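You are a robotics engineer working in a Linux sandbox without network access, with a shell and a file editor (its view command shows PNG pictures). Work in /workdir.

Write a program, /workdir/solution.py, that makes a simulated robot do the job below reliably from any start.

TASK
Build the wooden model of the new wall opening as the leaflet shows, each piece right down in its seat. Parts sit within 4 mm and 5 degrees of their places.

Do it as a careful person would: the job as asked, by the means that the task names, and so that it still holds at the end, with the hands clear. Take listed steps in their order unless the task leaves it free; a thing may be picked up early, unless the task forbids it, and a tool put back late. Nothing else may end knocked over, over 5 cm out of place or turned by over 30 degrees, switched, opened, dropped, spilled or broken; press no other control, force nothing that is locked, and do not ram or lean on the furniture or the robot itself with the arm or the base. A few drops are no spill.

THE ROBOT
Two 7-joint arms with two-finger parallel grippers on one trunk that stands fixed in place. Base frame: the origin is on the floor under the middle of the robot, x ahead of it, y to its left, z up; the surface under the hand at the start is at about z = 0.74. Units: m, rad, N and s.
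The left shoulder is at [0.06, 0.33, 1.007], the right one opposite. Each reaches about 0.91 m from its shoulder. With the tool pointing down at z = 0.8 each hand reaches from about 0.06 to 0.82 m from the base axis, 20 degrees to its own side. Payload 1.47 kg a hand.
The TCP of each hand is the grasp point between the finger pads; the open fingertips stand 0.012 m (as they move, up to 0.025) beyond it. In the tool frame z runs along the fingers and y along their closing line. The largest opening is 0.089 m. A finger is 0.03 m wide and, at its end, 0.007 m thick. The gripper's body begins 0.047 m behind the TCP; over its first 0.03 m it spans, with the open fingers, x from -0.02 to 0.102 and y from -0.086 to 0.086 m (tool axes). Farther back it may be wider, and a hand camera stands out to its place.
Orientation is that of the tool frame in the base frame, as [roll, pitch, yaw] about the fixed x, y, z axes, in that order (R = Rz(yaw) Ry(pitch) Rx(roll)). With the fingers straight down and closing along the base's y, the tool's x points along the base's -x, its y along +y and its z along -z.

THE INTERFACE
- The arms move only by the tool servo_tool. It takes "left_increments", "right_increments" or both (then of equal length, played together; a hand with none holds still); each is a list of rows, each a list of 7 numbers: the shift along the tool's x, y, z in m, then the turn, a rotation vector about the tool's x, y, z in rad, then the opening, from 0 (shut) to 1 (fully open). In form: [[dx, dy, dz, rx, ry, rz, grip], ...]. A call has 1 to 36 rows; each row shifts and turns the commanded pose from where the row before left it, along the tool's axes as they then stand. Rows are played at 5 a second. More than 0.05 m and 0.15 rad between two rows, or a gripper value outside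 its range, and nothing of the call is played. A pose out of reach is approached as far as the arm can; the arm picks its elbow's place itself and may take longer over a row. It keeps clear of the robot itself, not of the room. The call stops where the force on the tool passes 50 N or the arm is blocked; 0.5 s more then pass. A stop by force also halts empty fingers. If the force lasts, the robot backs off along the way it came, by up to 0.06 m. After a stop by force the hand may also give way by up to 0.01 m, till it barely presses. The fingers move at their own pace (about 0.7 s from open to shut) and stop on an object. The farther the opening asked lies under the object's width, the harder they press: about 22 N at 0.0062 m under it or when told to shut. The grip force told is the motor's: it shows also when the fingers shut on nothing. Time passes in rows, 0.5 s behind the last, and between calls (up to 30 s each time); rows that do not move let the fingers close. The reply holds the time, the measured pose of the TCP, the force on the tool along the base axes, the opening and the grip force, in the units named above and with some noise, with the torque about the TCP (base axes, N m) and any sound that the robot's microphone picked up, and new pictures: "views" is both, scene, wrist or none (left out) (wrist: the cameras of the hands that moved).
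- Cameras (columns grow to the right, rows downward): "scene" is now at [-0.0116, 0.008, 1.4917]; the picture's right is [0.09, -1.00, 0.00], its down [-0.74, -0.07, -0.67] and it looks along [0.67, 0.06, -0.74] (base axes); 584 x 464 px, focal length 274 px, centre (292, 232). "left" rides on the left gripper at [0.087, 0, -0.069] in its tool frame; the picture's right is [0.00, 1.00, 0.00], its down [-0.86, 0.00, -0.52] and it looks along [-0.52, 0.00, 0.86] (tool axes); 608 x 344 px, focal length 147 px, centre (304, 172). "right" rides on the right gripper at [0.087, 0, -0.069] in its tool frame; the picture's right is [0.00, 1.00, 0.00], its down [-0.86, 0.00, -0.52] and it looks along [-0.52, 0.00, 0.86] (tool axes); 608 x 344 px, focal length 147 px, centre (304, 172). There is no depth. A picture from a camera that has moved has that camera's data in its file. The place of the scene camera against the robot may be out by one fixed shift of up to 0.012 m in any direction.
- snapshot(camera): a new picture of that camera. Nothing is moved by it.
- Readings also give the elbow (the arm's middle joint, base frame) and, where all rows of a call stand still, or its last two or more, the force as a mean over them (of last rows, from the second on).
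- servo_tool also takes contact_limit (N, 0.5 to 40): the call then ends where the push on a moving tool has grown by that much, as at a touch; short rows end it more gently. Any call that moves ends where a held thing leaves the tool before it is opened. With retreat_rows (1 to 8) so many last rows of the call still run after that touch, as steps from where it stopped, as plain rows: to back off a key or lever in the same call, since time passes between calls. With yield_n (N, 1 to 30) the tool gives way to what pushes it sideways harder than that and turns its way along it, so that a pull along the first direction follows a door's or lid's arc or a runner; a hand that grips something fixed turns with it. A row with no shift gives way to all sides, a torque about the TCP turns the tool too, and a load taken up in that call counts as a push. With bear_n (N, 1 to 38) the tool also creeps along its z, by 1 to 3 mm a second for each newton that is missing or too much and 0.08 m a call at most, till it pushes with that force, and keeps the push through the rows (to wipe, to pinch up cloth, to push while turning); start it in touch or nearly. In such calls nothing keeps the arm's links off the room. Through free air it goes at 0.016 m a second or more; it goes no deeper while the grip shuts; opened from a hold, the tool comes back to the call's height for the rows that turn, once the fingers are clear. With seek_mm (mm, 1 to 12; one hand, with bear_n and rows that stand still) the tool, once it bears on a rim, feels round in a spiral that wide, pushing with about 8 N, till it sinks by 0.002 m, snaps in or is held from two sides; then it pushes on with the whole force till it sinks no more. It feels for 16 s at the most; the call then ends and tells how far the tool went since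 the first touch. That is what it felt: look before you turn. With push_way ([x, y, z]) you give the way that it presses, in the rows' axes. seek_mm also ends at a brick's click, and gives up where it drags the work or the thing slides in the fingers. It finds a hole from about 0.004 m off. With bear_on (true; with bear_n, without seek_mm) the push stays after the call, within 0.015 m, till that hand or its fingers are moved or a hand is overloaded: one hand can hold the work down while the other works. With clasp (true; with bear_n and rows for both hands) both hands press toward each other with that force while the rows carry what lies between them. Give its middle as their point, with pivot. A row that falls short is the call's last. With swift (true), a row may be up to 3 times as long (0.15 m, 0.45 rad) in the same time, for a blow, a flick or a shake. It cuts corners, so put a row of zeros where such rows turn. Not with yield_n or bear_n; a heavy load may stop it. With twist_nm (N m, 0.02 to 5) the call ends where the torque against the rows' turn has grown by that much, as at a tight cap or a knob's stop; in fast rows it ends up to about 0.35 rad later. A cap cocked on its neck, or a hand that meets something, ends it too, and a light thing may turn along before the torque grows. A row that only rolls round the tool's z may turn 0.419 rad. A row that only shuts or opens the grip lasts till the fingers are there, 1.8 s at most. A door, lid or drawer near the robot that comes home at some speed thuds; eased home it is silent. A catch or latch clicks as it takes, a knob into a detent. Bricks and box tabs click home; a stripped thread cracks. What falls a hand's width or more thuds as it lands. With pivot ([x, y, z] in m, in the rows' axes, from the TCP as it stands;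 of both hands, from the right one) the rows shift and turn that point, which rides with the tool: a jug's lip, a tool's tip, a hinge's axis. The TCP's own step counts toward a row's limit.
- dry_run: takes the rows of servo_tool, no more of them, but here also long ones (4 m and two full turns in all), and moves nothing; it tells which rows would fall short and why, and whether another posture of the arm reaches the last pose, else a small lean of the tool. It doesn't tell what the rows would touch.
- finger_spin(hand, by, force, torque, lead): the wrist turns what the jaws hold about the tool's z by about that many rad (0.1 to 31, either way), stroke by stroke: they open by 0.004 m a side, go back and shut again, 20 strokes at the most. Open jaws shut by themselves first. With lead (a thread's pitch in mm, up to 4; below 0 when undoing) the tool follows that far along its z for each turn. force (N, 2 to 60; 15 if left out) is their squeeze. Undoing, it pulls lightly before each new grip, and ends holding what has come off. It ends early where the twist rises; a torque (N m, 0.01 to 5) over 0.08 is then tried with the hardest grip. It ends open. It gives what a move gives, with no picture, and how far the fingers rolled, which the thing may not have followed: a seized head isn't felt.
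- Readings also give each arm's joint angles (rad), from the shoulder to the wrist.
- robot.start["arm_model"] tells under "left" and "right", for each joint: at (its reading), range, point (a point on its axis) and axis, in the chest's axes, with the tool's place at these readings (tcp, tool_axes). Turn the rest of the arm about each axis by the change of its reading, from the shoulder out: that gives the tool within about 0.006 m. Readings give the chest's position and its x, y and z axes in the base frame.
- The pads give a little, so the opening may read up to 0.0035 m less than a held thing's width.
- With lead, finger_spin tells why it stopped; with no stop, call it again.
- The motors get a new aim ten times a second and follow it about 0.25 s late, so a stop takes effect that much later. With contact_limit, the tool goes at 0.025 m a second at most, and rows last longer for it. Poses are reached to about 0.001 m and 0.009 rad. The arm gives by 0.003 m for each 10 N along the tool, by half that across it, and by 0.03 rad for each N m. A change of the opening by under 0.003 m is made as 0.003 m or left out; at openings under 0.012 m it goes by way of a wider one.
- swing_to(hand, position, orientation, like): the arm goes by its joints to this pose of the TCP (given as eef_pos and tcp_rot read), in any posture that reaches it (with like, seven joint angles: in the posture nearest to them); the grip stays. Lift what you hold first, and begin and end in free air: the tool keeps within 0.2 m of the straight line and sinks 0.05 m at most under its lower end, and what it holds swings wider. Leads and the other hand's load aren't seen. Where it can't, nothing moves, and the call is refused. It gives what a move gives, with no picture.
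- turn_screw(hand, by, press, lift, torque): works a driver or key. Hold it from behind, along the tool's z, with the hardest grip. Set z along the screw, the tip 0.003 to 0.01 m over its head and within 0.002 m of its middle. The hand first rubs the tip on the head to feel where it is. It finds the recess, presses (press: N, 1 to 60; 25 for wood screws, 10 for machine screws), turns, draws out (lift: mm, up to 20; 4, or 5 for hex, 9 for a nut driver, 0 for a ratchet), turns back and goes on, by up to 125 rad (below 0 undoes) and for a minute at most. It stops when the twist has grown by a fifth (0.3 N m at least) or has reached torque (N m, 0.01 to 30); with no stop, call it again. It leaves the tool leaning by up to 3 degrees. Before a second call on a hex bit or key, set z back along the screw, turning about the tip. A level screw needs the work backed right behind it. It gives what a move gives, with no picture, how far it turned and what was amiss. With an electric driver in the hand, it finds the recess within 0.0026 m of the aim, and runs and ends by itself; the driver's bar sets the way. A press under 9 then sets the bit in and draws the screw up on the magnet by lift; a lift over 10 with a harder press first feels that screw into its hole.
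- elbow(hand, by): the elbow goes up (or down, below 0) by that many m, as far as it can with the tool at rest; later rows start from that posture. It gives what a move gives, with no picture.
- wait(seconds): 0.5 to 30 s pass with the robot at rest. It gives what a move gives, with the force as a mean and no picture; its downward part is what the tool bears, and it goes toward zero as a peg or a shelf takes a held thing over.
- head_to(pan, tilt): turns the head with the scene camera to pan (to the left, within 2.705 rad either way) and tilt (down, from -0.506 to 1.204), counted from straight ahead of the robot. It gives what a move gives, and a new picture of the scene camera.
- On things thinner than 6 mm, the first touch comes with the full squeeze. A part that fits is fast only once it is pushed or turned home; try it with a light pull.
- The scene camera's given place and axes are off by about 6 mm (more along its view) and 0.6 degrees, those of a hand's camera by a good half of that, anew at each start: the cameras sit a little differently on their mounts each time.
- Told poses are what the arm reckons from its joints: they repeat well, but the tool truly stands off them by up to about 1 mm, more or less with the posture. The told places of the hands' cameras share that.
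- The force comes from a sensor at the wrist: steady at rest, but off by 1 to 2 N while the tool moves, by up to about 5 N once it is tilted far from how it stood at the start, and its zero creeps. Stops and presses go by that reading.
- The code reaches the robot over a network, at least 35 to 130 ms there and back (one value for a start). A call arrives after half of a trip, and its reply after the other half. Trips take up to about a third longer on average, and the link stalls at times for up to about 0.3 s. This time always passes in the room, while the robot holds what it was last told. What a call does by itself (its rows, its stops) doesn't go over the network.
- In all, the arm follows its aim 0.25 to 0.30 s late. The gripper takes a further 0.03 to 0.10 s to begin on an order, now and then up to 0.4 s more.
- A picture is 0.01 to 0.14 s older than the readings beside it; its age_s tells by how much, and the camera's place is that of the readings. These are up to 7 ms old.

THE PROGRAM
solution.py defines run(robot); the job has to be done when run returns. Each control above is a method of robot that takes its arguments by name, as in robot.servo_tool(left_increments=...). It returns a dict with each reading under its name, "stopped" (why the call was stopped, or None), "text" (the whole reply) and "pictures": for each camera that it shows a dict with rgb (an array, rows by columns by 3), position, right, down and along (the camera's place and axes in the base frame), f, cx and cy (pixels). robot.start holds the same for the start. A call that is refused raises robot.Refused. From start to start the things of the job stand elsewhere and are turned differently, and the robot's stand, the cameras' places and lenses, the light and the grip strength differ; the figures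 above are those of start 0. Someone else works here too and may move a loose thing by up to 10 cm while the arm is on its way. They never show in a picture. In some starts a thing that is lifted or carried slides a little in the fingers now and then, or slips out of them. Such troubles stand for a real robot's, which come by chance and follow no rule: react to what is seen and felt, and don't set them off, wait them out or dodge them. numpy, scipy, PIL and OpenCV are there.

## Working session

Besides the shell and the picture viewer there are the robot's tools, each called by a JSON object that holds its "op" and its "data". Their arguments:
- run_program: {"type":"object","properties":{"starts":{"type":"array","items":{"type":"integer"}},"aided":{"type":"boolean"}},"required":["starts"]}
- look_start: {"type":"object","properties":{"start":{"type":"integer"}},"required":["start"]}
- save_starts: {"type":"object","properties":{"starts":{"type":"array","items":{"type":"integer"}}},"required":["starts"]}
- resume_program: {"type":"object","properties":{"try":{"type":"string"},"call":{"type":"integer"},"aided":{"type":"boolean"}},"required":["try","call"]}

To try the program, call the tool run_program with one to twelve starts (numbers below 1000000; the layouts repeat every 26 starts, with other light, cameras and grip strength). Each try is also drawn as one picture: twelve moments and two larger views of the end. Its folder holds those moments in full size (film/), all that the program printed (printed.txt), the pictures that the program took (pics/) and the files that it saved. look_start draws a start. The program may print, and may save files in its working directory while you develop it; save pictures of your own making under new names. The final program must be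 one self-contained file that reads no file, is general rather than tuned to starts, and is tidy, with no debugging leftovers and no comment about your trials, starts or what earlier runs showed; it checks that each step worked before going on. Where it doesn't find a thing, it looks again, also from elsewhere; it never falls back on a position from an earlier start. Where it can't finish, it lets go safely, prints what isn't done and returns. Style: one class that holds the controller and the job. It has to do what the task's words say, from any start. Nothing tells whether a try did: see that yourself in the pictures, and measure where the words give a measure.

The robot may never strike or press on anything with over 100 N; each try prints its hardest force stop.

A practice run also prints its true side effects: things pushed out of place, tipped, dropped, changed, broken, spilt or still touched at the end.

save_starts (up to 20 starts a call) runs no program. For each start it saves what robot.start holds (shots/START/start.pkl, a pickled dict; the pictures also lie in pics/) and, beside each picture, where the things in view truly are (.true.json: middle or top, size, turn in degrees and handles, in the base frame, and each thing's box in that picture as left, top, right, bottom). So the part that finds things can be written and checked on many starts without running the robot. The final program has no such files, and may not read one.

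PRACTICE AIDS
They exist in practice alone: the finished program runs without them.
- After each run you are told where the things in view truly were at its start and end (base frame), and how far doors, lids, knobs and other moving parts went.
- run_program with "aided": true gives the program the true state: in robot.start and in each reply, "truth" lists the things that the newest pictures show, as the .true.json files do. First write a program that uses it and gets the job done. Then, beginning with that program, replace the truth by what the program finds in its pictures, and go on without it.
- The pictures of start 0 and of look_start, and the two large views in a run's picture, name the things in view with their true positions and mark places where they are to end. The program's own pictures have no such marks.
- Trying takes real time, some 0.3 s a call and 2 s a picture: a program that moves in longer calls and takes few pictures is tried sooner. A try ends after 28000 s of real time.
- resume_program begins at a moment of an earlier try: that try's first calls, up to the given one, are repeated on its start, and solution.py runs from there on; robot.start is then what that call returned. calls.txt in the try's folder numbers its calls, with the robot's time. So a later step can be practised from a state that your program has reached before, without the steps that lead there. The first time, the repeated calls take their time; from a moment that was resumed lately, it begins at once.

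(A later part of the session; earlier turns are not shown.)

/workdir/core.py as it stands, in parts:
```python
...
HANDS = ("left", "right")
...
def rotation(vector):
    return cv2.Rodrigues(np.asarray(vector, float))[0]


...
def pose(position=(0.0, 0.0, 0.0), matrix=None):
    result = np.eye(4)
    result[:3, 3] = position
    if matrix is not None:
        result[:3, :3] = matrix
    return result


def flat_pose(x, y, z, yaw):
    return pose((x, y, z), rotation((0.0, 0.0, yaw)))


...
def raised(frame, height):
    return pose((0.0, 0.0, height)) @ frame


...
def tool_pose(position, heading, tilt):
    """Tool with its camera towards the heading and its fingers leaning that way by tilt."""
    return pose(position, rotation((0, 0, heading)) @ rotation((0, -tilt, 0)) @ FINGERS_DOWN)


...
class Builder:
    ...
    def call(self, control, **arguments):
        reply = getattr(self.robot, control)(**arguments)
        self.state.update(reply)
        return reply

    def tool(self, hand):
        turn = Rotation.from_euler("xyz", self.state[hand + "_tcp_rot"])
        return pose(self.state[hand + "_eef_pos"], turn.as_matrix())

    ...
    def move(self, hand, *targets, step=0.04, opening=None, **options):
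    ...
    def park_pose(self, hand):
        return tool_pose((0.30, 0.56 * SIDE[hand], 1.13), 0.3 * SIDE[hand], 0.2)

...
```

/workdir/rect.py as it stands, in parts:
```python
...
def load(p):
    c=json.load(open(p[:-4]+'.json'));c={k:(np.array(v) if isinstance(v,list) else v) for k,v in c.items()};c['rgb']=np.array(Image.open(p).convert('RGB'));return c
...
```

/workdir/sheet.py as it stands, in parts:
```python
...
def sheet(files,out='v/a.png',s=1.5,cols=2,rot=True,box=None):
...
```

```bash
cd /workdir && cat meas.py rect.py sheet.py kin0.py; ls runs; ls runs/008_start0 runs/008_start0/pics
```

```text
import numpy as np,cv2,glob
from rect import load
from scipy.spatial.transform import Rotation as Rot
from PIL import Image
np.set_printoptions(precision=2,suppress=True,linewidth=170)
def rectE(x0,x1,y0,y1,z):
    c=[(x0,y0,z),(x1,y0,z),(x1,y1,z),(x0,y1,z)];return [(c[i],c[(i+1)%4]) for i in range(4)]
def boxE(lo,hi):
    return rectE(lo[0],hi[0],lo[1],hi[1],lo[2])+rectE(lo[0],hi[0],lo[1],hi[1],hi[2])+[((x,y,lo[2]),(x,y,hi[2])) for x in(lo[0],hi[0]) for y in(lo[1],hi[1])]
def base(g):
    L,W=g['L'],g['W'];hf=g['hf']
    B=[((-L,-W,0),(L,W,hf)),((-L,g['wy'],hf),(L,W,g['H']))]
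    E=boxE(*B[0])+boxE(*B[1])[:4]+boxE(*B[1])[5:]+[((-L,g['sy'],hf),(L,g['sy'],hf))]
    for x in(g['h1'],g['h2'],g['h3']):
        for s in(-1,1): E+=rectE(s*x-g['hw'],s*x+g['hw'],g['hy']-g['hd'],g['hy']+g['hd'],hf)
    xs=[-L]
    for k in range(6):
        x=(k-2.5)*g['np'];w=g['nw'];E+=rectE(x-w,x+w,g['wy'],g['ny'],g['H'])[1:];xs+=[x-w,x+w]
        E+=[((x-w,g['wy'],g['nz']),(x+w,g['wy'],g['nz']))]
    xs+=[L];E+=[((xs[i],g['wy'],g['H']),(xs[i+1],g['wy'],g['H'])) for i in range(0,14,2)]
    E+=rectE(-g['winx'],g['winx'],0,0,0)[:0]
    return E,B
def plate(g):
    L,W=g['pL'],g['pW'];B=[((-L,-W,0),(L,W,g['ph'])),((-L,-W,g['ph']),(L,g['pry'],g['pH']))]
    E=boxE(*B[0])[:4]+boxE(*B[0])[5:]+rectE(-L,L,-W,g['pry'],g['pH'])[:2]+rectE(-L,L,-W,g['pry'],g['pH'])[3:]+[((-L,-W,g['ph']),(L,-W,g['ph']))]
    xs=[-L]
    for k in range(6):
        x=(k-2.5)*g['pp'];w=g['pw'];r=rectE(x-w,x+w,g['pny'],g['pry'],g['pH']);E+=[r[0],r[1],r[3]];xs+=[x-w,x+w]
    xs+=[L];E+=[((xs[i],g['pry'],g['pH']),(xs[i+1],g['pry'],g['pH'])) for i in range(0,14,2)]
    return E,B
def header(g):
    L,W,H=g['eL'],g['eW'],g['eH'];B=[((-L,-W,0),(L,W,H))]
    E=[((-L,s*W,z),(L,s*W,z)) for s in(-1,1) for z in(0,H)]
    for s in(-1,1):
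        E+=[((s*g['ef'],-g['eg'],H),(s*g['ef'],g['eg'],H))]
        for t in(-1,1): E+=[((s*L,t*W,0),(s*L,t*W,H)),((s*L,t*W,H),(s*L,t*g['eg'],H)),((s*g['ef'],t*g['eg'],H),(s*L,t*g['eg'],H))]
    for x in(-g['ep'],0,g['ep']): E+=rectE(x-g['ehw'],x+g['ehw'],-g['ehd'],g['ehd'],H)
    return E,B
def rack(g):
    B=[((-g['rW'],g['r0'],0),(g['rW'],g['r1'],g['rh']))];E=boxE(*B[0])
    for i,L in enumerate((53,53,140,210,210)):
        for s in(-1,1):
            x=s*g['rc'];y=(i-2)*g['rp']
            if i==0 and s==1: E+=rectE(x-5.3,x+5.3,y-9.3,y+9.3,g['rh']);continue
            b=((x-5,y-9,g['rh']),(x+5,y+9,g['rz']+L-g['tl']));B.append(b);E+=boxE(*b)[8:] if L<100 else []
            if L<100: E+=rectE(x-5+g['tw'],x+5-g['tw'],y-9+g['tw'],y+9-g['tw'],g['rz']+L)+boxE(*b)[4:8]
    return E,B
G=dict(L=170,W=82,hf=38,wy=56,H=238,sy=-32,h1=75.5,h2=88.5,h3=145,hw=5.3,hd=9.3,hy=-49,np=54,nw=5.3,ny=68.5,nz=223,winx=0,
 pL=156.5,pW=16,ph=18,pry=3,pH=33,pp=54,pw=5.3,pny=-9.5, eL=89.5,eW=14,eH=28,ef=83,eg=9.5,ep=45,ehw=5.3,ehd=9.3,
 rW=52,r0=-135,r1=135,rh=24,rc=32,rp=56,rz=4,tl=6,tw=2,z0=740)
OB={'base':(base,637,-10,-90),'plate':(plate,482,-13,-88),'header':(header,696,320,-100),'rack':(rack,625.6,-287.5,-101)}
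for k,v in OB.items(): G.update({k+'x':v[1],k+'y':v[2],k+'a':v[3]})
for h in 'lr':
    for i in range(6): G[f'{h}c{i}']=0
def cam(c,g):
    h=c['h'];R=np.stack([c['right'],c['down'],c['along']],1);d=np.array([g[f'{h}c{i}'] for i in range(6)])
    return c['position']*1000+R@d[:3],R@Rot.from_rotvec(d[3:]/1000).as_matrix()
def world(g):
    out=[];bs=[]
    for k,v in OB.items():
        E,B=v[0](g);R=Rot.from_rotvec([0,0,np.radians(g[k+'a'])]).as_matrix();t=np.array([g[k+'x'],g[k+'y'],g['z0']])
        out.append(np.array(E,float)@R.T+t);bs+=[(R,t,np.array(b,float)) for b in B]
    return np.concatenate(out),bs
def prj(P,p,R,c):
    q=(P-p)@R;return q[:,:2]/q[:,2:]*c['f']+[c['cx']-.5,c['cy']-.5],q[:,2]
def hidden(P,p,bs):
    h=np.zeros(len(P),bool)
    for R,t,b in bs:
        a=(P-t)@R;d=(p-t)@R-a;d[np.abs(d)<1e-9]=1e-9
        t0=(b[0]+.15-a)/d;t1=(b[1]-.15-a)/d;n=np.minimum(t0,t1).max(1);f=np.maximum(t0,t1).min(1)
        h|=(n<f)&(f>0)&(n<1)
    return h
def gripmask(uv):
    u=np.abs(uv[:,0]-304);v=uv[:,1]
    return (v>288)|((v>190)&(u>45)&(u<90+(v-200)*1.0))
def run(files,free,G,gam=1,its=(6,4,3,2,2,1.5,1.5)):
    V=[load(f) for f in files]
    for c,f in zip(V,files): c['h']='l' if 'left' in f else 'r';c['img']=(c['rgb']/255.).astype(np.float32)**gam*255
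    E,_=world(G);idx=[];fr=[]
    for i,e in enumerate(E):
        n=max(2,int(np.linalg.norm(e[1]-e[0])/3));n=min(n,25);idx+=[i]*n;fr+=list(np.linspace(.25,.75,n) if n<7 else np.linspace(.06,.94,n))
    idx=np.array(idx);fr=np.array(fr)[:,None]
    def pts(g):
        E,bs=world(g);return E[idx,0]*(1-fr)+E[idx,1]*fr,(E[idx,1]-E[idx,0]),bs
    G0=dict(G)
    for reach in its:
        P,D,bs=pts(G);D/=np.linalg.norm(D,axis=1)[:,None];obs=[]
        for c in V:
            p,R=cam(c,G);uv,z=prj(P,p,R,c);t=prj(P+D*.1,p,R,c)[0]-uv;tl=np.linalg.norm(t,axis=1);t/=tl[:,None];n=t[:,::-1]*[1,-1]
            ok=(z>20)&(uv>4).all(1)&(uv<[603,339]).all(1)&~gripmask(uv)&~hidden(P,p,bs)&(tl>0.03)
            k=np.where(ok)[0];s=np.arange(-reach-1,reach+1.01,.25)
            X=(uv[k,None]+s[None,:,None]*n[k,None]).astype(np.float32)
            if not len(k): obs.append(None);continue
            pr=cv2.remap(c['img'],X[...,0],X[...,1],cv2.INTER_CUBIC);gr=np.linalg.norm(pr[:,4:]-pr[:,:-4],axis=2);s=s[2:-2]
            pk=(gr[:,1:-1]>=gr[:,:-2])&(gr[:,1:-1]>gr[:,2:]);sc=gr[:,1:-1]*pk*np.exp(-(s[1:-1]/reach)**2*1.5);j=sc.argmax(1)+1;r=np.arange(len(k))
            a,b,cc=gr[r,j-1],gr[r,j],gr[r,j+1];off=s[j]+.125*(a-cc)/np.minimum(a-2*b+cc,-1e-6)
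            w=np.clip((b-8)/25,0,1)*(sc.max(1)>0)
            obs.append((k,uv[k]+off[:,None]*n[k],n[k],w))
        def res(g):
            P=pts(g)[0];return np.concatenate([((prj(P[o[0]],*cam(c,g),c)[0]-o[1])*o[2]).sum(1) for c,o in zip(V,obs) if o])
        w0=np.concatenate([o[3] for o in obs if o]);r=res(G)
        J=np.stack([(res({**G,k:G[k]+.01})-r)/.01 for k in free],1);dx=np.zeros(len(free))
        for _ in range(6):
            w=w0/(1+((r+J@dx)/(reach/4))**2);H=J.T@(J*w[:,None])+np.eye(len(free))*.01
            dx=np.linalg.solve(H,-J.T@(w*r)-.01*np.array([G[k]-G0[k] for k in free]))
        for k,d in zip(free,dx): G[k]+=d
    print('rms',np.sqrt((w*(r+J@dx)**2).sum()/w.sum()));print(', '.join(f'{k}={G[k]:.2f}' for k in free))
    return V
def draw(c,G,s=3):
    E,bs=world(G);im=cv2.resize(c['rgb'],None,fx=s,fy=s,interpolation=cv2.INTER_CUBIC)
    P=np.concatenate([e[0]+(e[1]-e[0])*np.linspace(0,1,int(np.linalg.norm(e[1]-e[0])/2)+2)[:,None] for e in E]);p,R=cam(c,G);uv,z=prj(P,p,R,c)
    for u in uv[(z>20)&~hidden(P,p,bs)&~gripmask(uv)&(np.abs(uv)<1000).all(1)]: cv2.circle(im,tuple(int(x) for x in np.round((u+.5)*s-.5)),1,(0,255,255),-1)
    return im[::-1,::-1]
if __name__=='__main__':
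    files=[f for f in sorted(glob.glob('runs/005_start0/pics/*t.png')) if '000_' not in f and '018' not in f and '019' not in f]
    pose=[k+a for k in OB for a in 'xya']+[f'{h}c{i}' for h in 'lr' for i in range(6)]
    run(files,pose,G)
    fixed={'winx','L','W','z0'}
    V=run(files,[k for k in G if k not in fixed],G,its=(4,3,3,2,2,1.5,1.5))
    Image.fromarray(np.vstack([draw(V[i],G)[100:800] for i in(3,-1)])).save('v/a.png')
    V=run(files,[k for k in G if k not in fixed],dict(G),gam=2.2,its=(2,1.5,1.5))
import json,numpy as np,cv2
from PIL import Image
def load(p):
    c=json.load(open(p[:-4]+'.json'));c={k:(np.array(v) if isinstance(v,list) else v) for k,v in c.items()};c['rgb']=np.array(Image.open(p).convert('RGB'));return c
def proj(c,P):
    d=P-c['position'];z=d@c['along'];return np.stack([c['cx']+c['f']*(d@c['right'])/z,c['cy']+c['f']*(d@c['down'])/z],-1)
def rect(c,o,ex,ey,xr,yr,res=0.0002,grid=0.01):
    xs=np.arange(xr[0],xr[1],res);ys=np.arange(yr[1],yr[0],-res)
    P=np.array(o)+xs[None,:,None]*np.array(ex)+ys[:,None,None]*np.array(ey)
    uv=(proj(c,P)-0.5).astype(np.float32)
    im=cv2.remap(c['rgb'],uv[...,0],uv[...,1],cv2.INTER_CUBIC)
    for k in range(int(np.ceil(xr[0]/grid)),int(xr[1]/grid)+1):
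        u=int(round((k*grid-xr[0])/res));cv2.line(im,(u,0),(u,8),(255,0,0));cv2.putText(im,str(int(round(k*grid*1000))),(u-8,20),0,0.33,(255,0,0))
    for k in range(int(np.ceil(yr[0]/grid)),int(yr[1]/grid)+1):
        v=int(round((yr[1]-k*grid)/res));cv2.line(im,(0,v),(8,v),(255,0,0));cv2.putText(im,str(int(round(k*grid*1000))),(10,v+3),0,0.33,(255,0,0))
    return im
import sys,glob,os
from PIL import Image,ImageDraw
def sheet(files,out='v/a.png',s=1.5,cols=2,rot=True,box=None):
    ims=[]
    for p in files:
        im=Image.open(p).convert('RGB')
        if box: im=im.crop(box)
        if rot and 'scene' not in p and 'film' not in p: im=im.rotate(180)
        im=im.resize((int(im.width*s),int(im.height*s)),Image.BICUBIC)
        ImageDraw.Draw(im).text((3,3),'/'.join(p.split('/')[-3::2]),fill=(255,255,0)); ims.append(im)
    w=max(i.width for i in ims);h=max(i.height for i in ims)
    W=Image.new('RGB',(w*min(cols,len(ims)),h*((len(ims)+cols-1)//cols)))
    for k,im in enumerate(ims): W.paste(im,((k%cols)*w,(k//cols)*h))
    W.save(out)
import pickle,numpy as np
from lib0 import *
d=pickle.load(open('/workdir/shots/0/start.pkl','rb'))
class Arm:
    def __init__(s,m,chest):
        s.at=np.array(m['at']);s.pt=np.array(m['point'])+chest;s.ax=np.array(m['axis']);s.ax/=np.linalg.norm(s.ax,axis=1)[:,None]
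        s.tcp=np.array(m['tcp'])+chest;s.R=np.array(m['tool_axes']).T;s.rng=np.array(m['range'])
    def fk(s,q):
        R=np.eye(3);t=np.zeros(3);P=[];A=[]
        for i in range(7):
            P.append(R@s.pt[i]+t);A.append(R@s.ax[i])
            Q=Rot.from_rotvec(s.ax[i]*(q[i]-s.at[i])).as_matrix()
            t=t+R@(s.pt[i]-Q@s.pt[i]);R=R@Q
        return R@s.tcp+t,R@s.R,np.array(P),np.array(A)
if __name__=='__main__':
    np.set_printoptions(precision=4,suppress=True)
    for i in (0,1,5):
      d=pickle.load(open(f'/workdir/shots/{i}/start.pkl','rb'))
      for h in('left','right'):
        a=Arm(d['arm_model'][h],np.array(d['chest position']))
        print(i,h,*a.fk(np.zeros(7)),sep='\n') if i==0 else print(a.fk(np.zeros(7))[0])
    for i in range(26):
      d=pickle.load(open(f'/workdir/shots/{i}/start.pkl','rb'))
      print(i,d['left_eef_pos'],d['left_joint angles'],d['right_eef_pos'],d['right_joint angles'],d['chest position'][2],d['pictures']['left']['f'],d['pictures']['right']['f'],d['pictures']['scene']['f'],d['pictures']['left']['rgb'].shape)
002_start1
004_start0
005_start0
006_start9
007_start0
008_start0
008_start4
009_start1
009_start10
009_start11
009_start12
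009_start13
009_start2
009_start3
009_start5
009_start6
009_start7
009_start8
009_start9
010_start14
010_start15
010_start16
010_start17
010_start18
010_start19
010_start20
010_start21
010_start22
010_start23
010_start24
010_start25
runs/008_start0:
calls.txt
film
film.png
pics
printed.txt
solution.py
survey.pkl

runs/008_start0/pics:
000_left.json
000_left.png
000_right.json
000_right.png
000_scene.json
000_scene.png
005_scene.json
005_scene.png
006_scene.json
006_scene.png
008_left.json
008_left.png
011_left.json
011_left.png
015_right.json
015_right.png
017_right.json
017_right.png
```

```bash
cd /workdir && python -c "
from sheet import sheet
import glob
f=sorted(glob.glob('runs/008_start0/pics/*.png'))[4:]
sheet(f,'v/a.png',s=1.4,cols=2,rot=False)
"; cat runs/008_start0/printed.txt | head -60; cat shots/0/pics/*scene.true.json | head -c 2500
```

```text
left [0.3  0.56 1.13] err [-0.1  0.1  0.2] [-5. -4. -4.] [-0.403, -0.649, -0.283, 2.168, -0.101, 1.421, -0.337] 6.0 None []
right [ 0.3  -0.56  1.13] err [-0.1  0.3  0.4] [ 6.  1. -4.] [-0.433, -0.648, -0.265, 2.173, -0.084, 1.414, -0.36] 11.0 None []
left [0.4 0.3 1.1] err [-0.4 -0.2 -0.1] [ 6. -3.  0.] [-0.161, -0.927, 0.197, 2.569, 0.187, 0.955, -0.065] 14.4 None []
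left [0.72 0.17 1.1 ] err [ 0.4 -1.2 -1.5] [0. 3. 3.] [-0.11, 0.316, 0.415, 1.494, -0.173, 0.819, 0.082] 17.7 None []
left [0.3  0.56 1.13] err [-0.4 -2.  -2.1] [ 0.  3. -0.] [-0.607, -0.627, -0.155, 2.168, -0.003, 1.41, -0.442] 21.4 None []
right [ 0.4  -0.17  1.1 ] err [-0.2 -0.7 -0.4] [ 2. -3. -1.] [-0.073, -0.85, 0.429, 2.485, 0.33, 0.927, -0.019] 24.4 None []
right [ 0.76 -0.2   1.1 ] err [-0.4  0.5 -1.7] [-0.  4. -1.] [-0.236, 0.426, 0.538, 1.403, -0.3, 0.773, 0.147] 27.9 None []
right [ 0.3  -0.56  1.13] err [0.4 0.7 0.5] [ 2. -3. -2.] [-0.777, -0.613, -0.04, 2.169, 0.077, 1.412, -0.518] 32.4 None []
{"time_s": 0.0, "things": [{"name": "model floor and wall", "centre": [0.637, -0.01, 0.859], "size": [0.34, 0.164, 0.238], "yaw": -90.0, "tilt": 0, "foot_top_z": [0.74, 0.978], "box": [259, 167, 370, 259]}, {"name": "long model stud", "centre": [0.729, -0.341, 0.849], "size": [0.01, 0.018, 0.21], "yaw": -101.0, "tilt": 0, "foot_top_z": [0.744, 0.954], "box": [400, 177, 420, 222]}, {"name": "long model stud", "centre": [0.742, -0.278, 0.849], "size": [0.01, 0.018, 0.21], "yaw": -101.0, "tilt": 0, "foot_top_z": [0.744, 0.954], "box": [382, 173, 399, 219]}, {"name": "long model stud", "centre": [0.674, -0.33, 0.849], "size": [0.01, 0.018, 0.21], "yaw": -101.0, "tilt": 0, "foot_top_z": [0.744, 0.954], "box": [399, 187, 420, 233]}, {"name": "long model stud", "centre": [0.687, -0.267, 0.849], "size": [0.01, 0.018, 0.21], "yaw": -101.0, "tilt": 0, "foot_top_z": [0.744, 0.954], "box": [381, 184, 399, 230]}, {"name": "model jack stud", "centre": [0.619, -0.319, 0.814], "size": [0.01, 0.018, 0.14], "yaw": -101.0, "tilt": 0, "foot_top_z": [0.744, 0.884], "box": [399, 216, 413, 245]}, {"name": "model jack stud", "centre": [0.632, -0.256, 0.814], "size": [0.01, 0.018, 0.14], "yaw":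 -101.0, "tilt": 0, "foot_top_z": [0.744, 0.884], "box": [380, 212, 392, 241]}, {"name": "short model stud", "centre": [0.564, -0.308, 0.771], "size": [0.01, 0.018, 0.053], "yaw": -101.0, "tilt": 0, "foot_top_z": [0.744, 0.797], "box": [399, 247, 405, 258]}, {"name": "short model stud", "centre": [0.577, -0.246, 0.771], "size": [0.01, 0.018, 0.053], "yaw": -101.0, "tilt": 0, "foot_top_z": [0.744, 0.797], "box": [379, 243, 384, 254]}, {"name": "short model stud", "centre": [0.522, -0.235, 0.771], "size": [0.01, 0.018, 0.053], "yaw": -101.0, "tilt": 0, "foot_top_z": [0.744, 0.797], "box": [377, 256, 383, 267]}, {"name": "model header", "centre": [0.696, 0.32, 0.754], "size": [0.179, 0.028, 0.028], "yaw": -100.0, "tilt": 0, "foot_top_z": [0.74, 0.768], "box": [217, 212, 247, 228]}, {"name": "model top plate", "centre": [0.482, -0.013, 0.756], "size": [0.313, 0.032, 0.033], "yaw": -88.0, "tilt": 0, "foot_top_z": [0.74, 0.773], "box": [259, 265, 361, 280]}, {"name": "model joist", "centre": [0.362, 0.039, 0.751], "size": [0.01, 0.128, 0.022], "yaw": -15.0, "tilt": 0, "foot_top_z": [0.74, 0.762], "box": [269, 296, 312, 315]}, {"name": "model joist", "centre": [0.403, 0.289, 0.751], "size": [0.01, 0.128, 0.022], "yaw": 22.0, "tilt": 0, "foot_top_z": [0.74, 0.762], "box": [188, 279, 232, 296]}, {"na
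```

View /workdir/v/a.png

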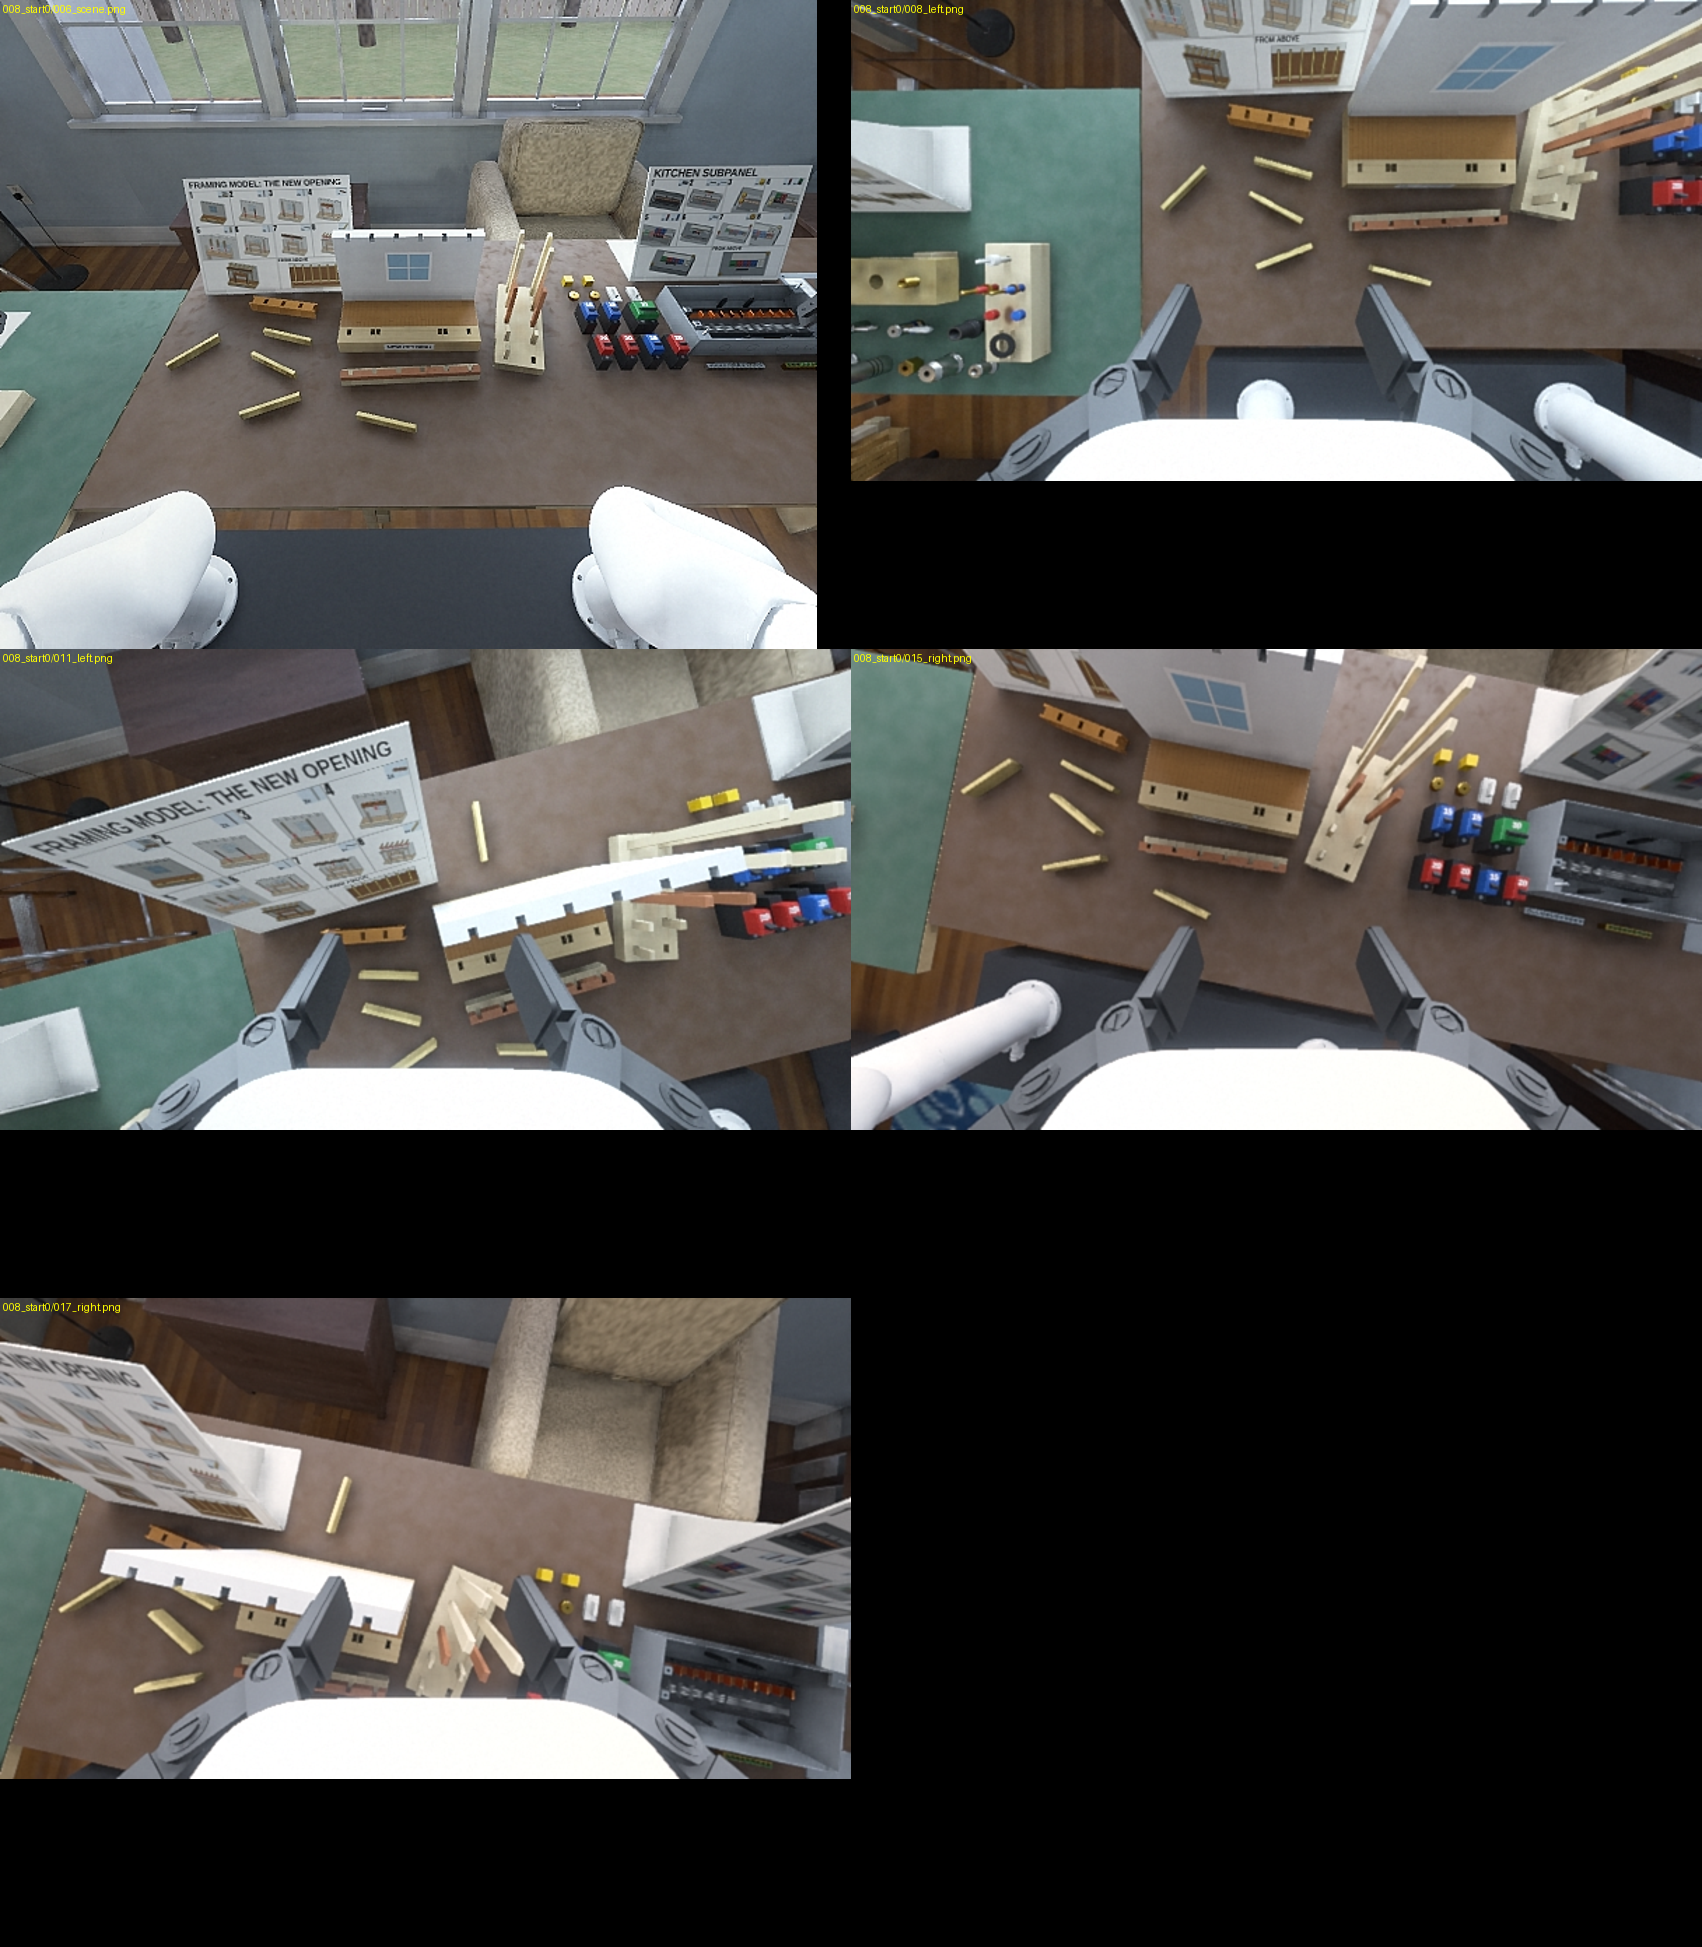

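```bash
cd /workdir && python -c "
from sheet import sheet
import glob
f=[glob.glob(f'runs/0[01][089]_start{i}/pics/006_scene.png')[0] for i in range(26)]
sheet(f[1:21],'v/a.png',s=1.0,cols=4,rot=False,box=(70,110,514,380))
"
```

```text
Traceback (most recent call last):
  File "<string>", line 4, in <module>
    f=[glob.glob(f'runs/0[01][089]_start{i}/pics/006_scene.png')[0] for i in range(26)]
       ~~~~~~~~~~~~~~~~~~~~~~~~~~~~~~~~~~~~~~~~~~~~~~~~~~~~~~~~~^^^
IndexError: list index out of range
```

View /workdir/v/a.png

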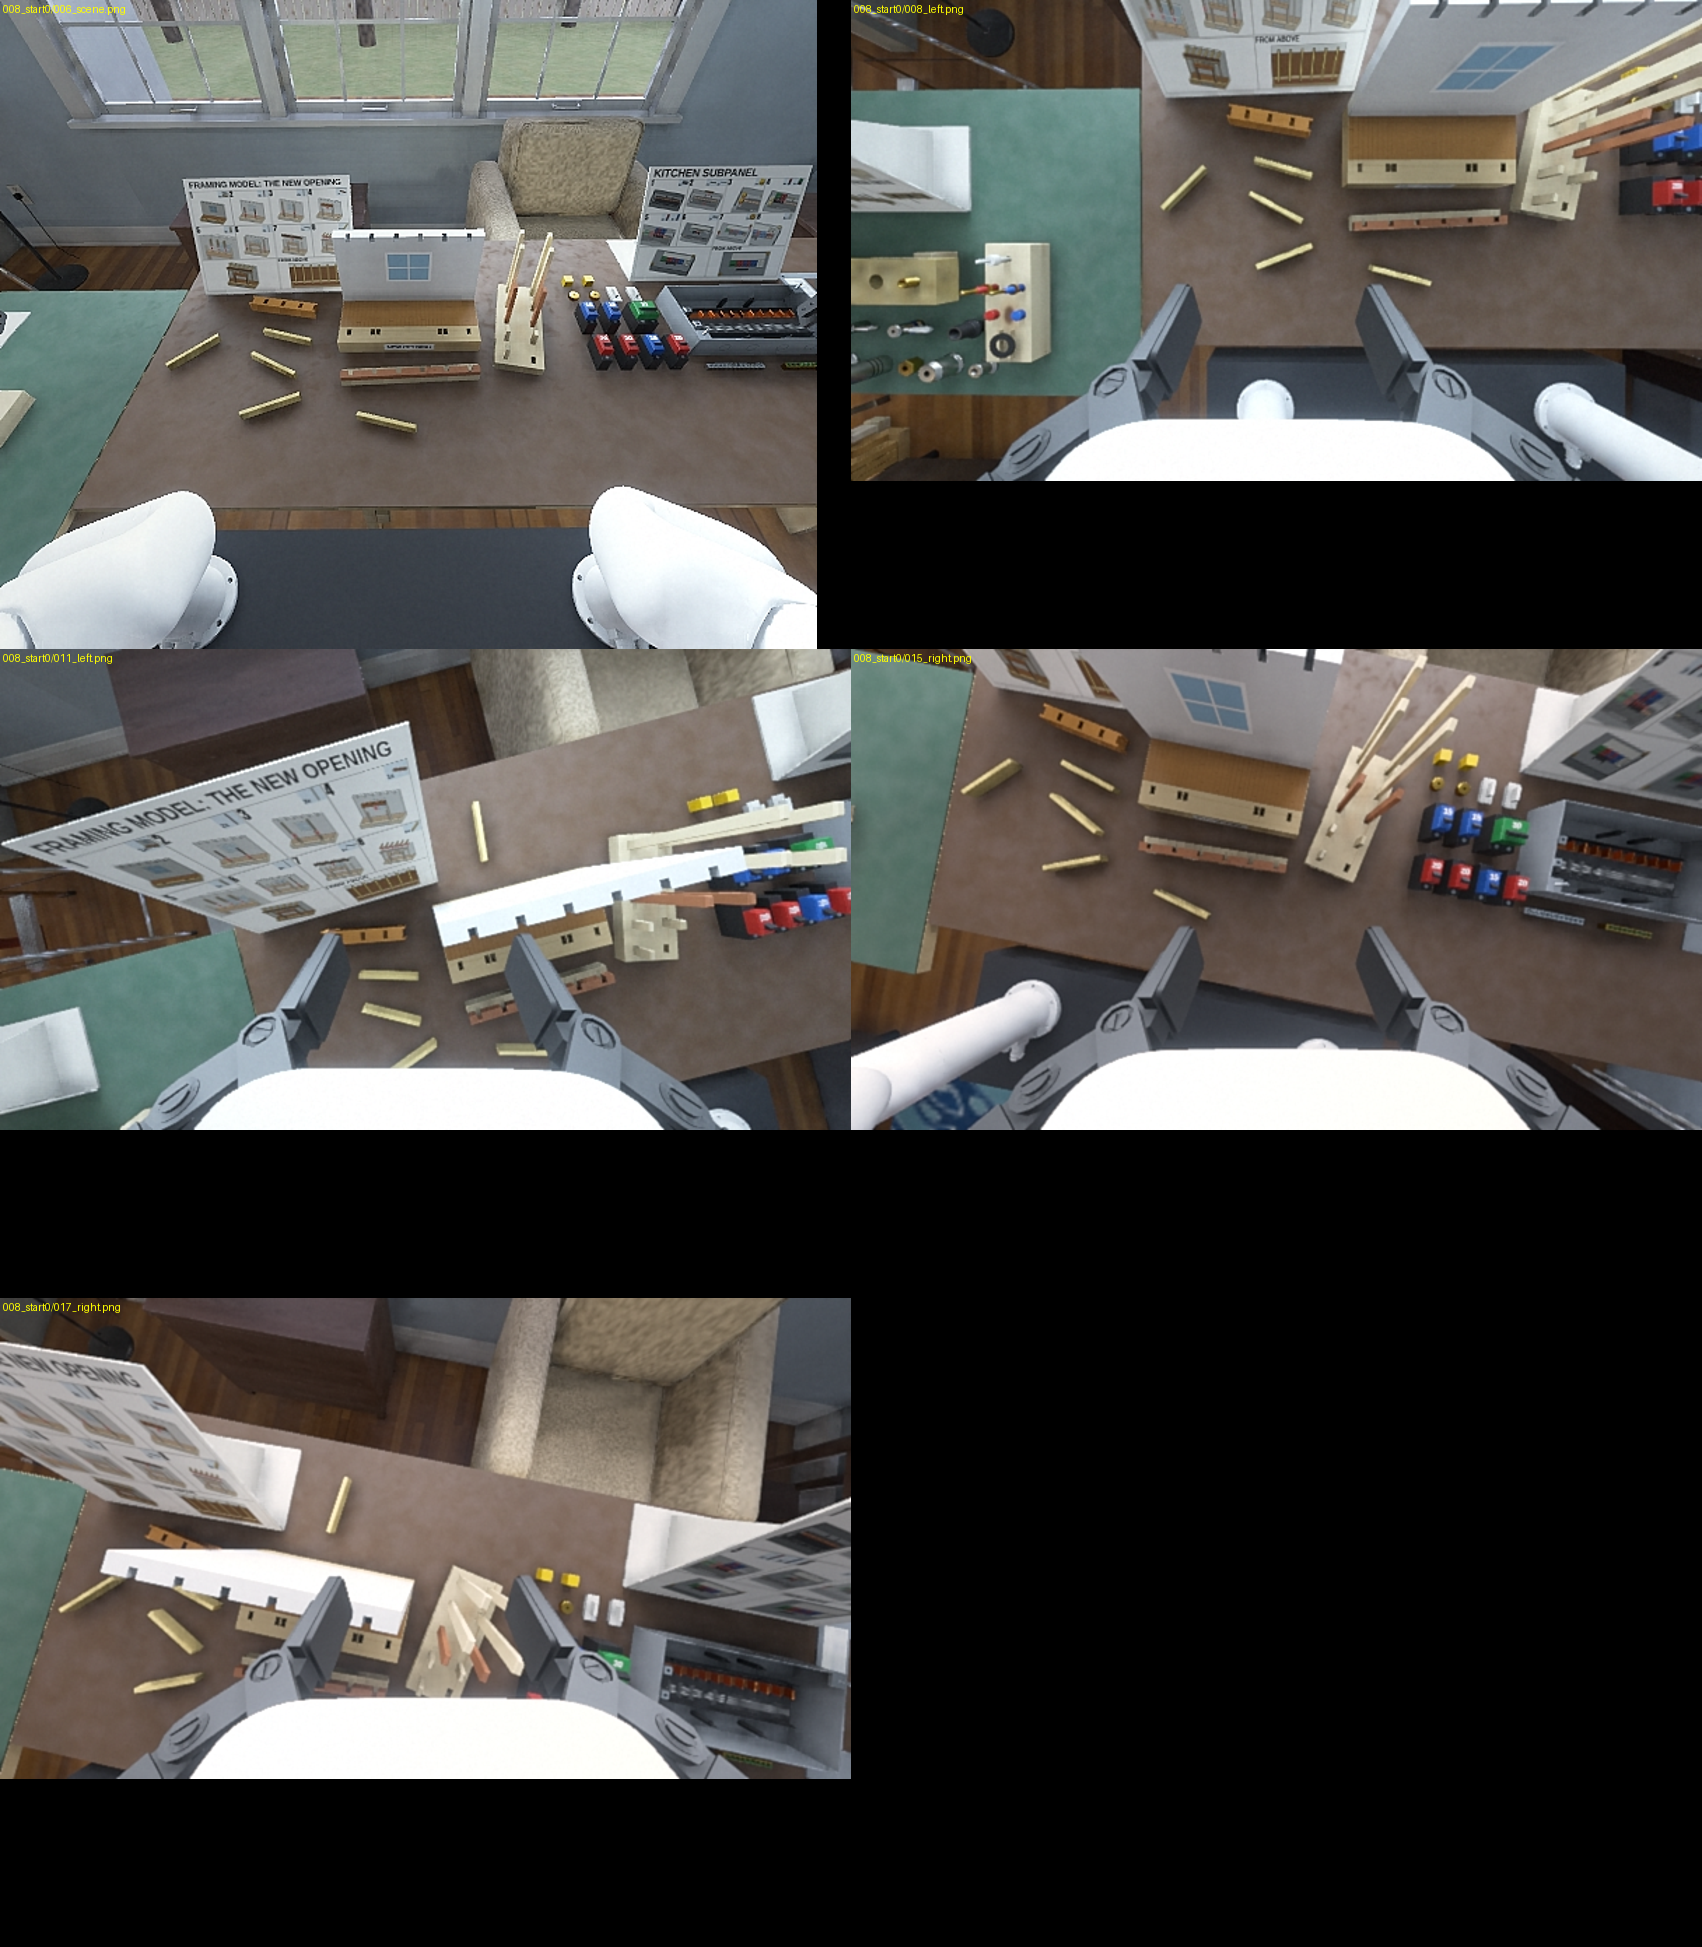

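```bash
cd /workdir && cat > data.py <<'E'
import glob,pickle,numpy as np
def survey(i):
    p=[q for q in glob.glob(f'/workdir/runs/*_start{i}/survey.pkl') if q.split('/')[-2][:3] in('008','009','010')][0]
    return pickle.load(open(p,'rb'))
def truths(S):
    out=[]
    for v in S:
        for t in v['state'].get('truth',[]):
            if not any(t['name']==u['name'] and np.linalg.norm(np.subtract(t['centre'],u['centre']))<.008 for u in out): out.append(t)
    return out
def grid(ims,cols,out='/workdir/v/a.png'):
    from PIL import Image
    h=max(i.shape[0] for i in ims);w=max(i.shape[1] for i in ims);W=np.zeros((h*((len(ims)+cols-1)//cols),w*min(cols,len(ims)),3),np.uint8)
    for k,i in enumerate(ims): W[k//cols*h:k//cols*h+i.shape[0],k%cols*w:k%cols*w+i.shape[1]]=i
    Image.fromarray(W).save(out)
E
python -c "
from data import *
import cv2
ims=[]
for i in (1,2,3,4,6,7,10,13,15,18,19,22,23,24,25,9):
    S=survey(i);im=S[0]['pic']['rgb'][110:370,80:500].copy();cv2.putText(im,str(i),(3,15),0,.6,(255,255,0),2);ims.append(im)
grid(ims,4)
"
```

```text
(no output)
```

View /workdir/v/a.png

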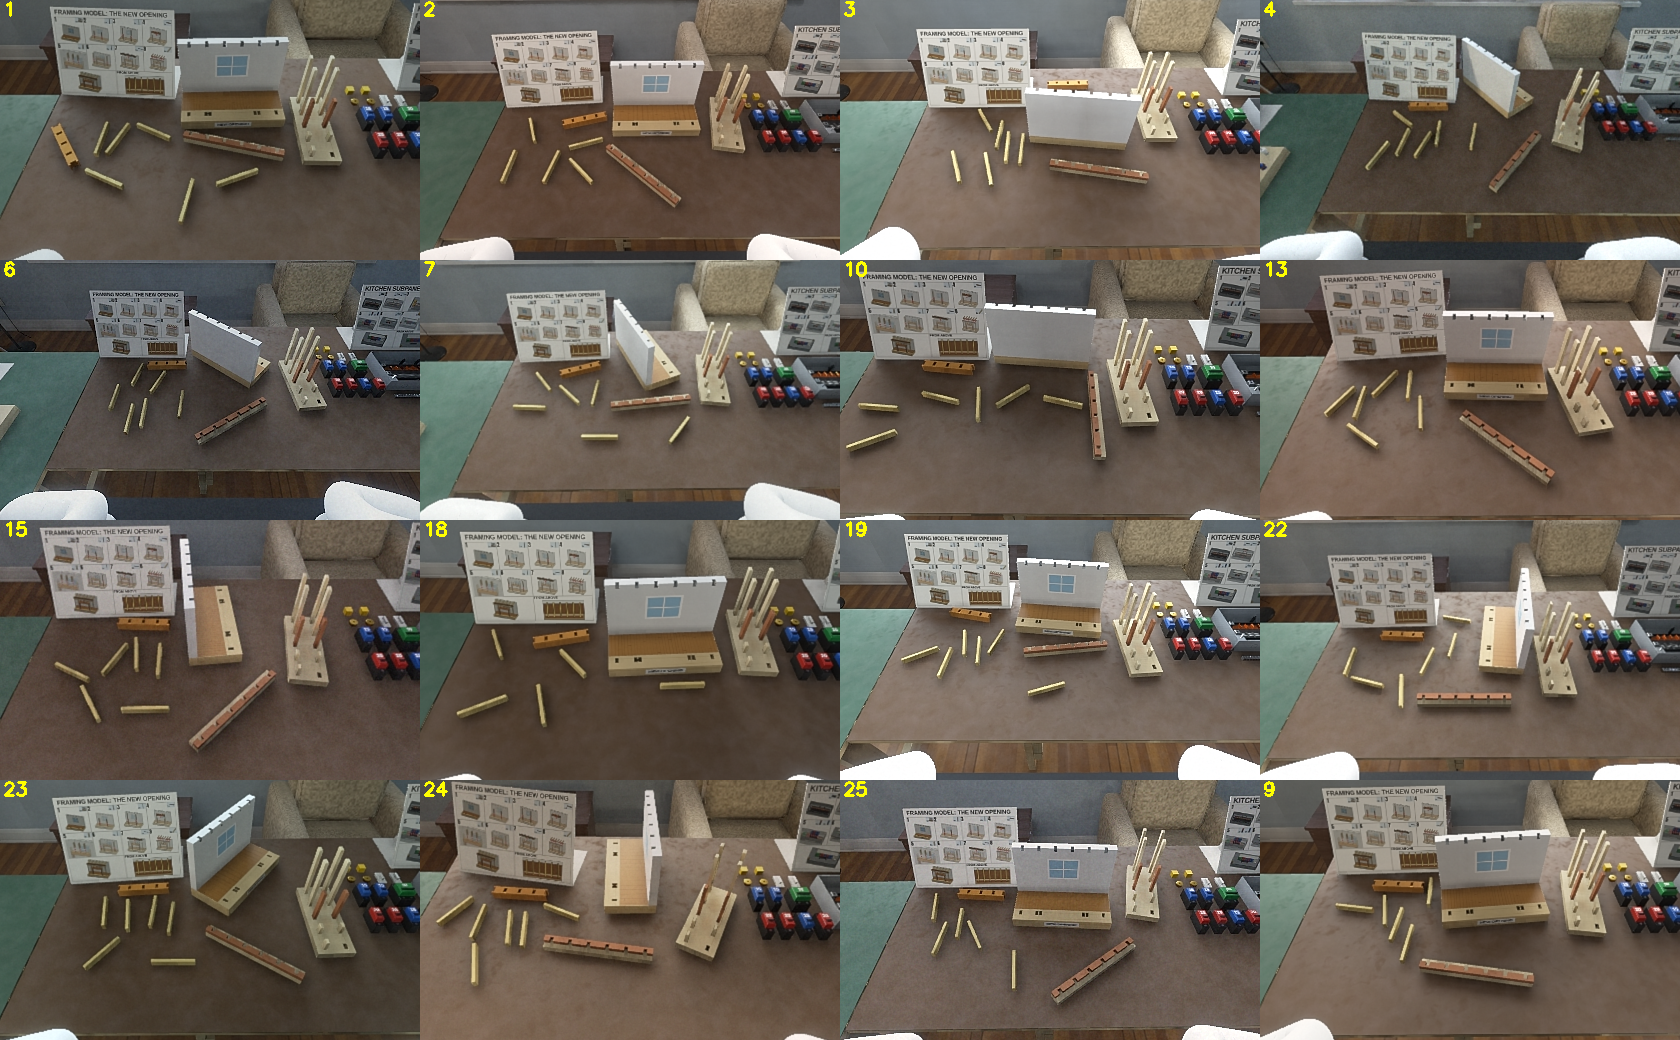

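```bash
cd /workdir && python -c "
from data import *
for i in (4,24):
    for t in truths(survey(i)):
        if 'stud' not in t['name']: print(i,t['name'],t['centre'],t['yaw'])
"
cat > exp.py <<'E'

import pickle
def run(robot):
    b=Builder(robot);out=[]
    def snap(c):
        p=b.snap(c);out.append(dict(cam=c,pic=p,state={k:v for k,v in b.state.items() if k not in('pictures','text')}))
    for h in HANDS: b.move(h,b.park_pose(h))
    # hand outline: left hand seen by the right camera
    R=tool_pose((0.36,-0.16,1.22),math.pi/2,1.9)
    print(b.move('right',R)['stopped'])
    for hd,w in((math.pi/2,.089),(math.pi/2,.04),(-math.pi/2,.04),(-math.pi/2,.012),(0,.04)):
        b.move('left',tool_pose((0.36,0.14,1.08),hd,0),opening=w);b.call('wait',seconds=1);snap('right');snap('left')
    b.move('right',b.park_pose('right'));b.move('left',b.park_pose('left'),opening=.089)
    pickle.dump(out,open('hand.pkl','wb'))
    def model():
        b.snap('scene');t=[t for t in b.state['truth'] if 'floor' in t['name']][0];print('model',t['centre'],t['yaw'],t['tilt'],t['foot_top_z']);return flat_pose(*t['centre'][:2],.74,math.radians(t['yaw']))
    def rep(n): print(n,b.state['right_wrist_force'],b.state['right_torque'],b.state['right_opening'],np.round((b.tool('right')-b.aim['right'])[:3,3]*1000,1),b.state['stopped'])
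    M=model();G=M@tool_pose((-0.10,0.069,0.205),0,0)
    b.move('right',raised(G,.14),opening=.06);b.move('right',G);rep('at');b.move('right',G,opening=0);b.call('wait',seconds=.5);rep('shut')
    for k in range(5):
        G=raised(G,.0015);b.move('right',G);b.call('wait',seconds=.5);rep('up')
        if b.state['right_wrist_force'][2]<-11: break
    model()
    for d,a in(((-.03,0,0),0),((0,.03,0),0),((0,-.03,0),0),((0,0,0),.3),((0,0,0),-.3)):
        for k in range(2):
            G=pose(d)@G@pose(matrix=rotation((0,0,-a)));b.move('right',G,step=.01);rep(str((d,a)))
        model()
    b.move('right',raised(G,-.004));b.move('right',raised(G,-.004),opening=.06);b.call('wait',seconds=1);model();b.move('right',raised(G,.14))
E
cat core.py exp.py > solution.py
```

```text
4 model floor and wall [0.853, -0.118, 0.859] 38.0
4 model header [0.731, 0.207, 0.754] -89.0
4 model top plate [0.447, -0.172, 0.756] 140.0
4 model joist [0.526, 0.283, 0.751] 80.0
4 model joist [0.571, 0.145, 0.751] 89.0
4 model joist [0.558, -0.002, 0.751] -98.0
4 model joist [0.514, 0.199, 0.751] -110.0
24 model floor and wall [0.766, 0.007, 0.859] -179.0
24 model header [0.665, 0.367, 0.754] -94.0
24 model top plate [0.449, 0.095, 0.756] 82.0
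24 model joist [0.549, 0.468, 0.751] 90.0
24 model joist [0.59, 0.221, 0.751] 156.0
24 model joist [0.52, 0.322, 0.751] -82.0
24 model joist [0.527, 0.369, 0.751] -79.0
```

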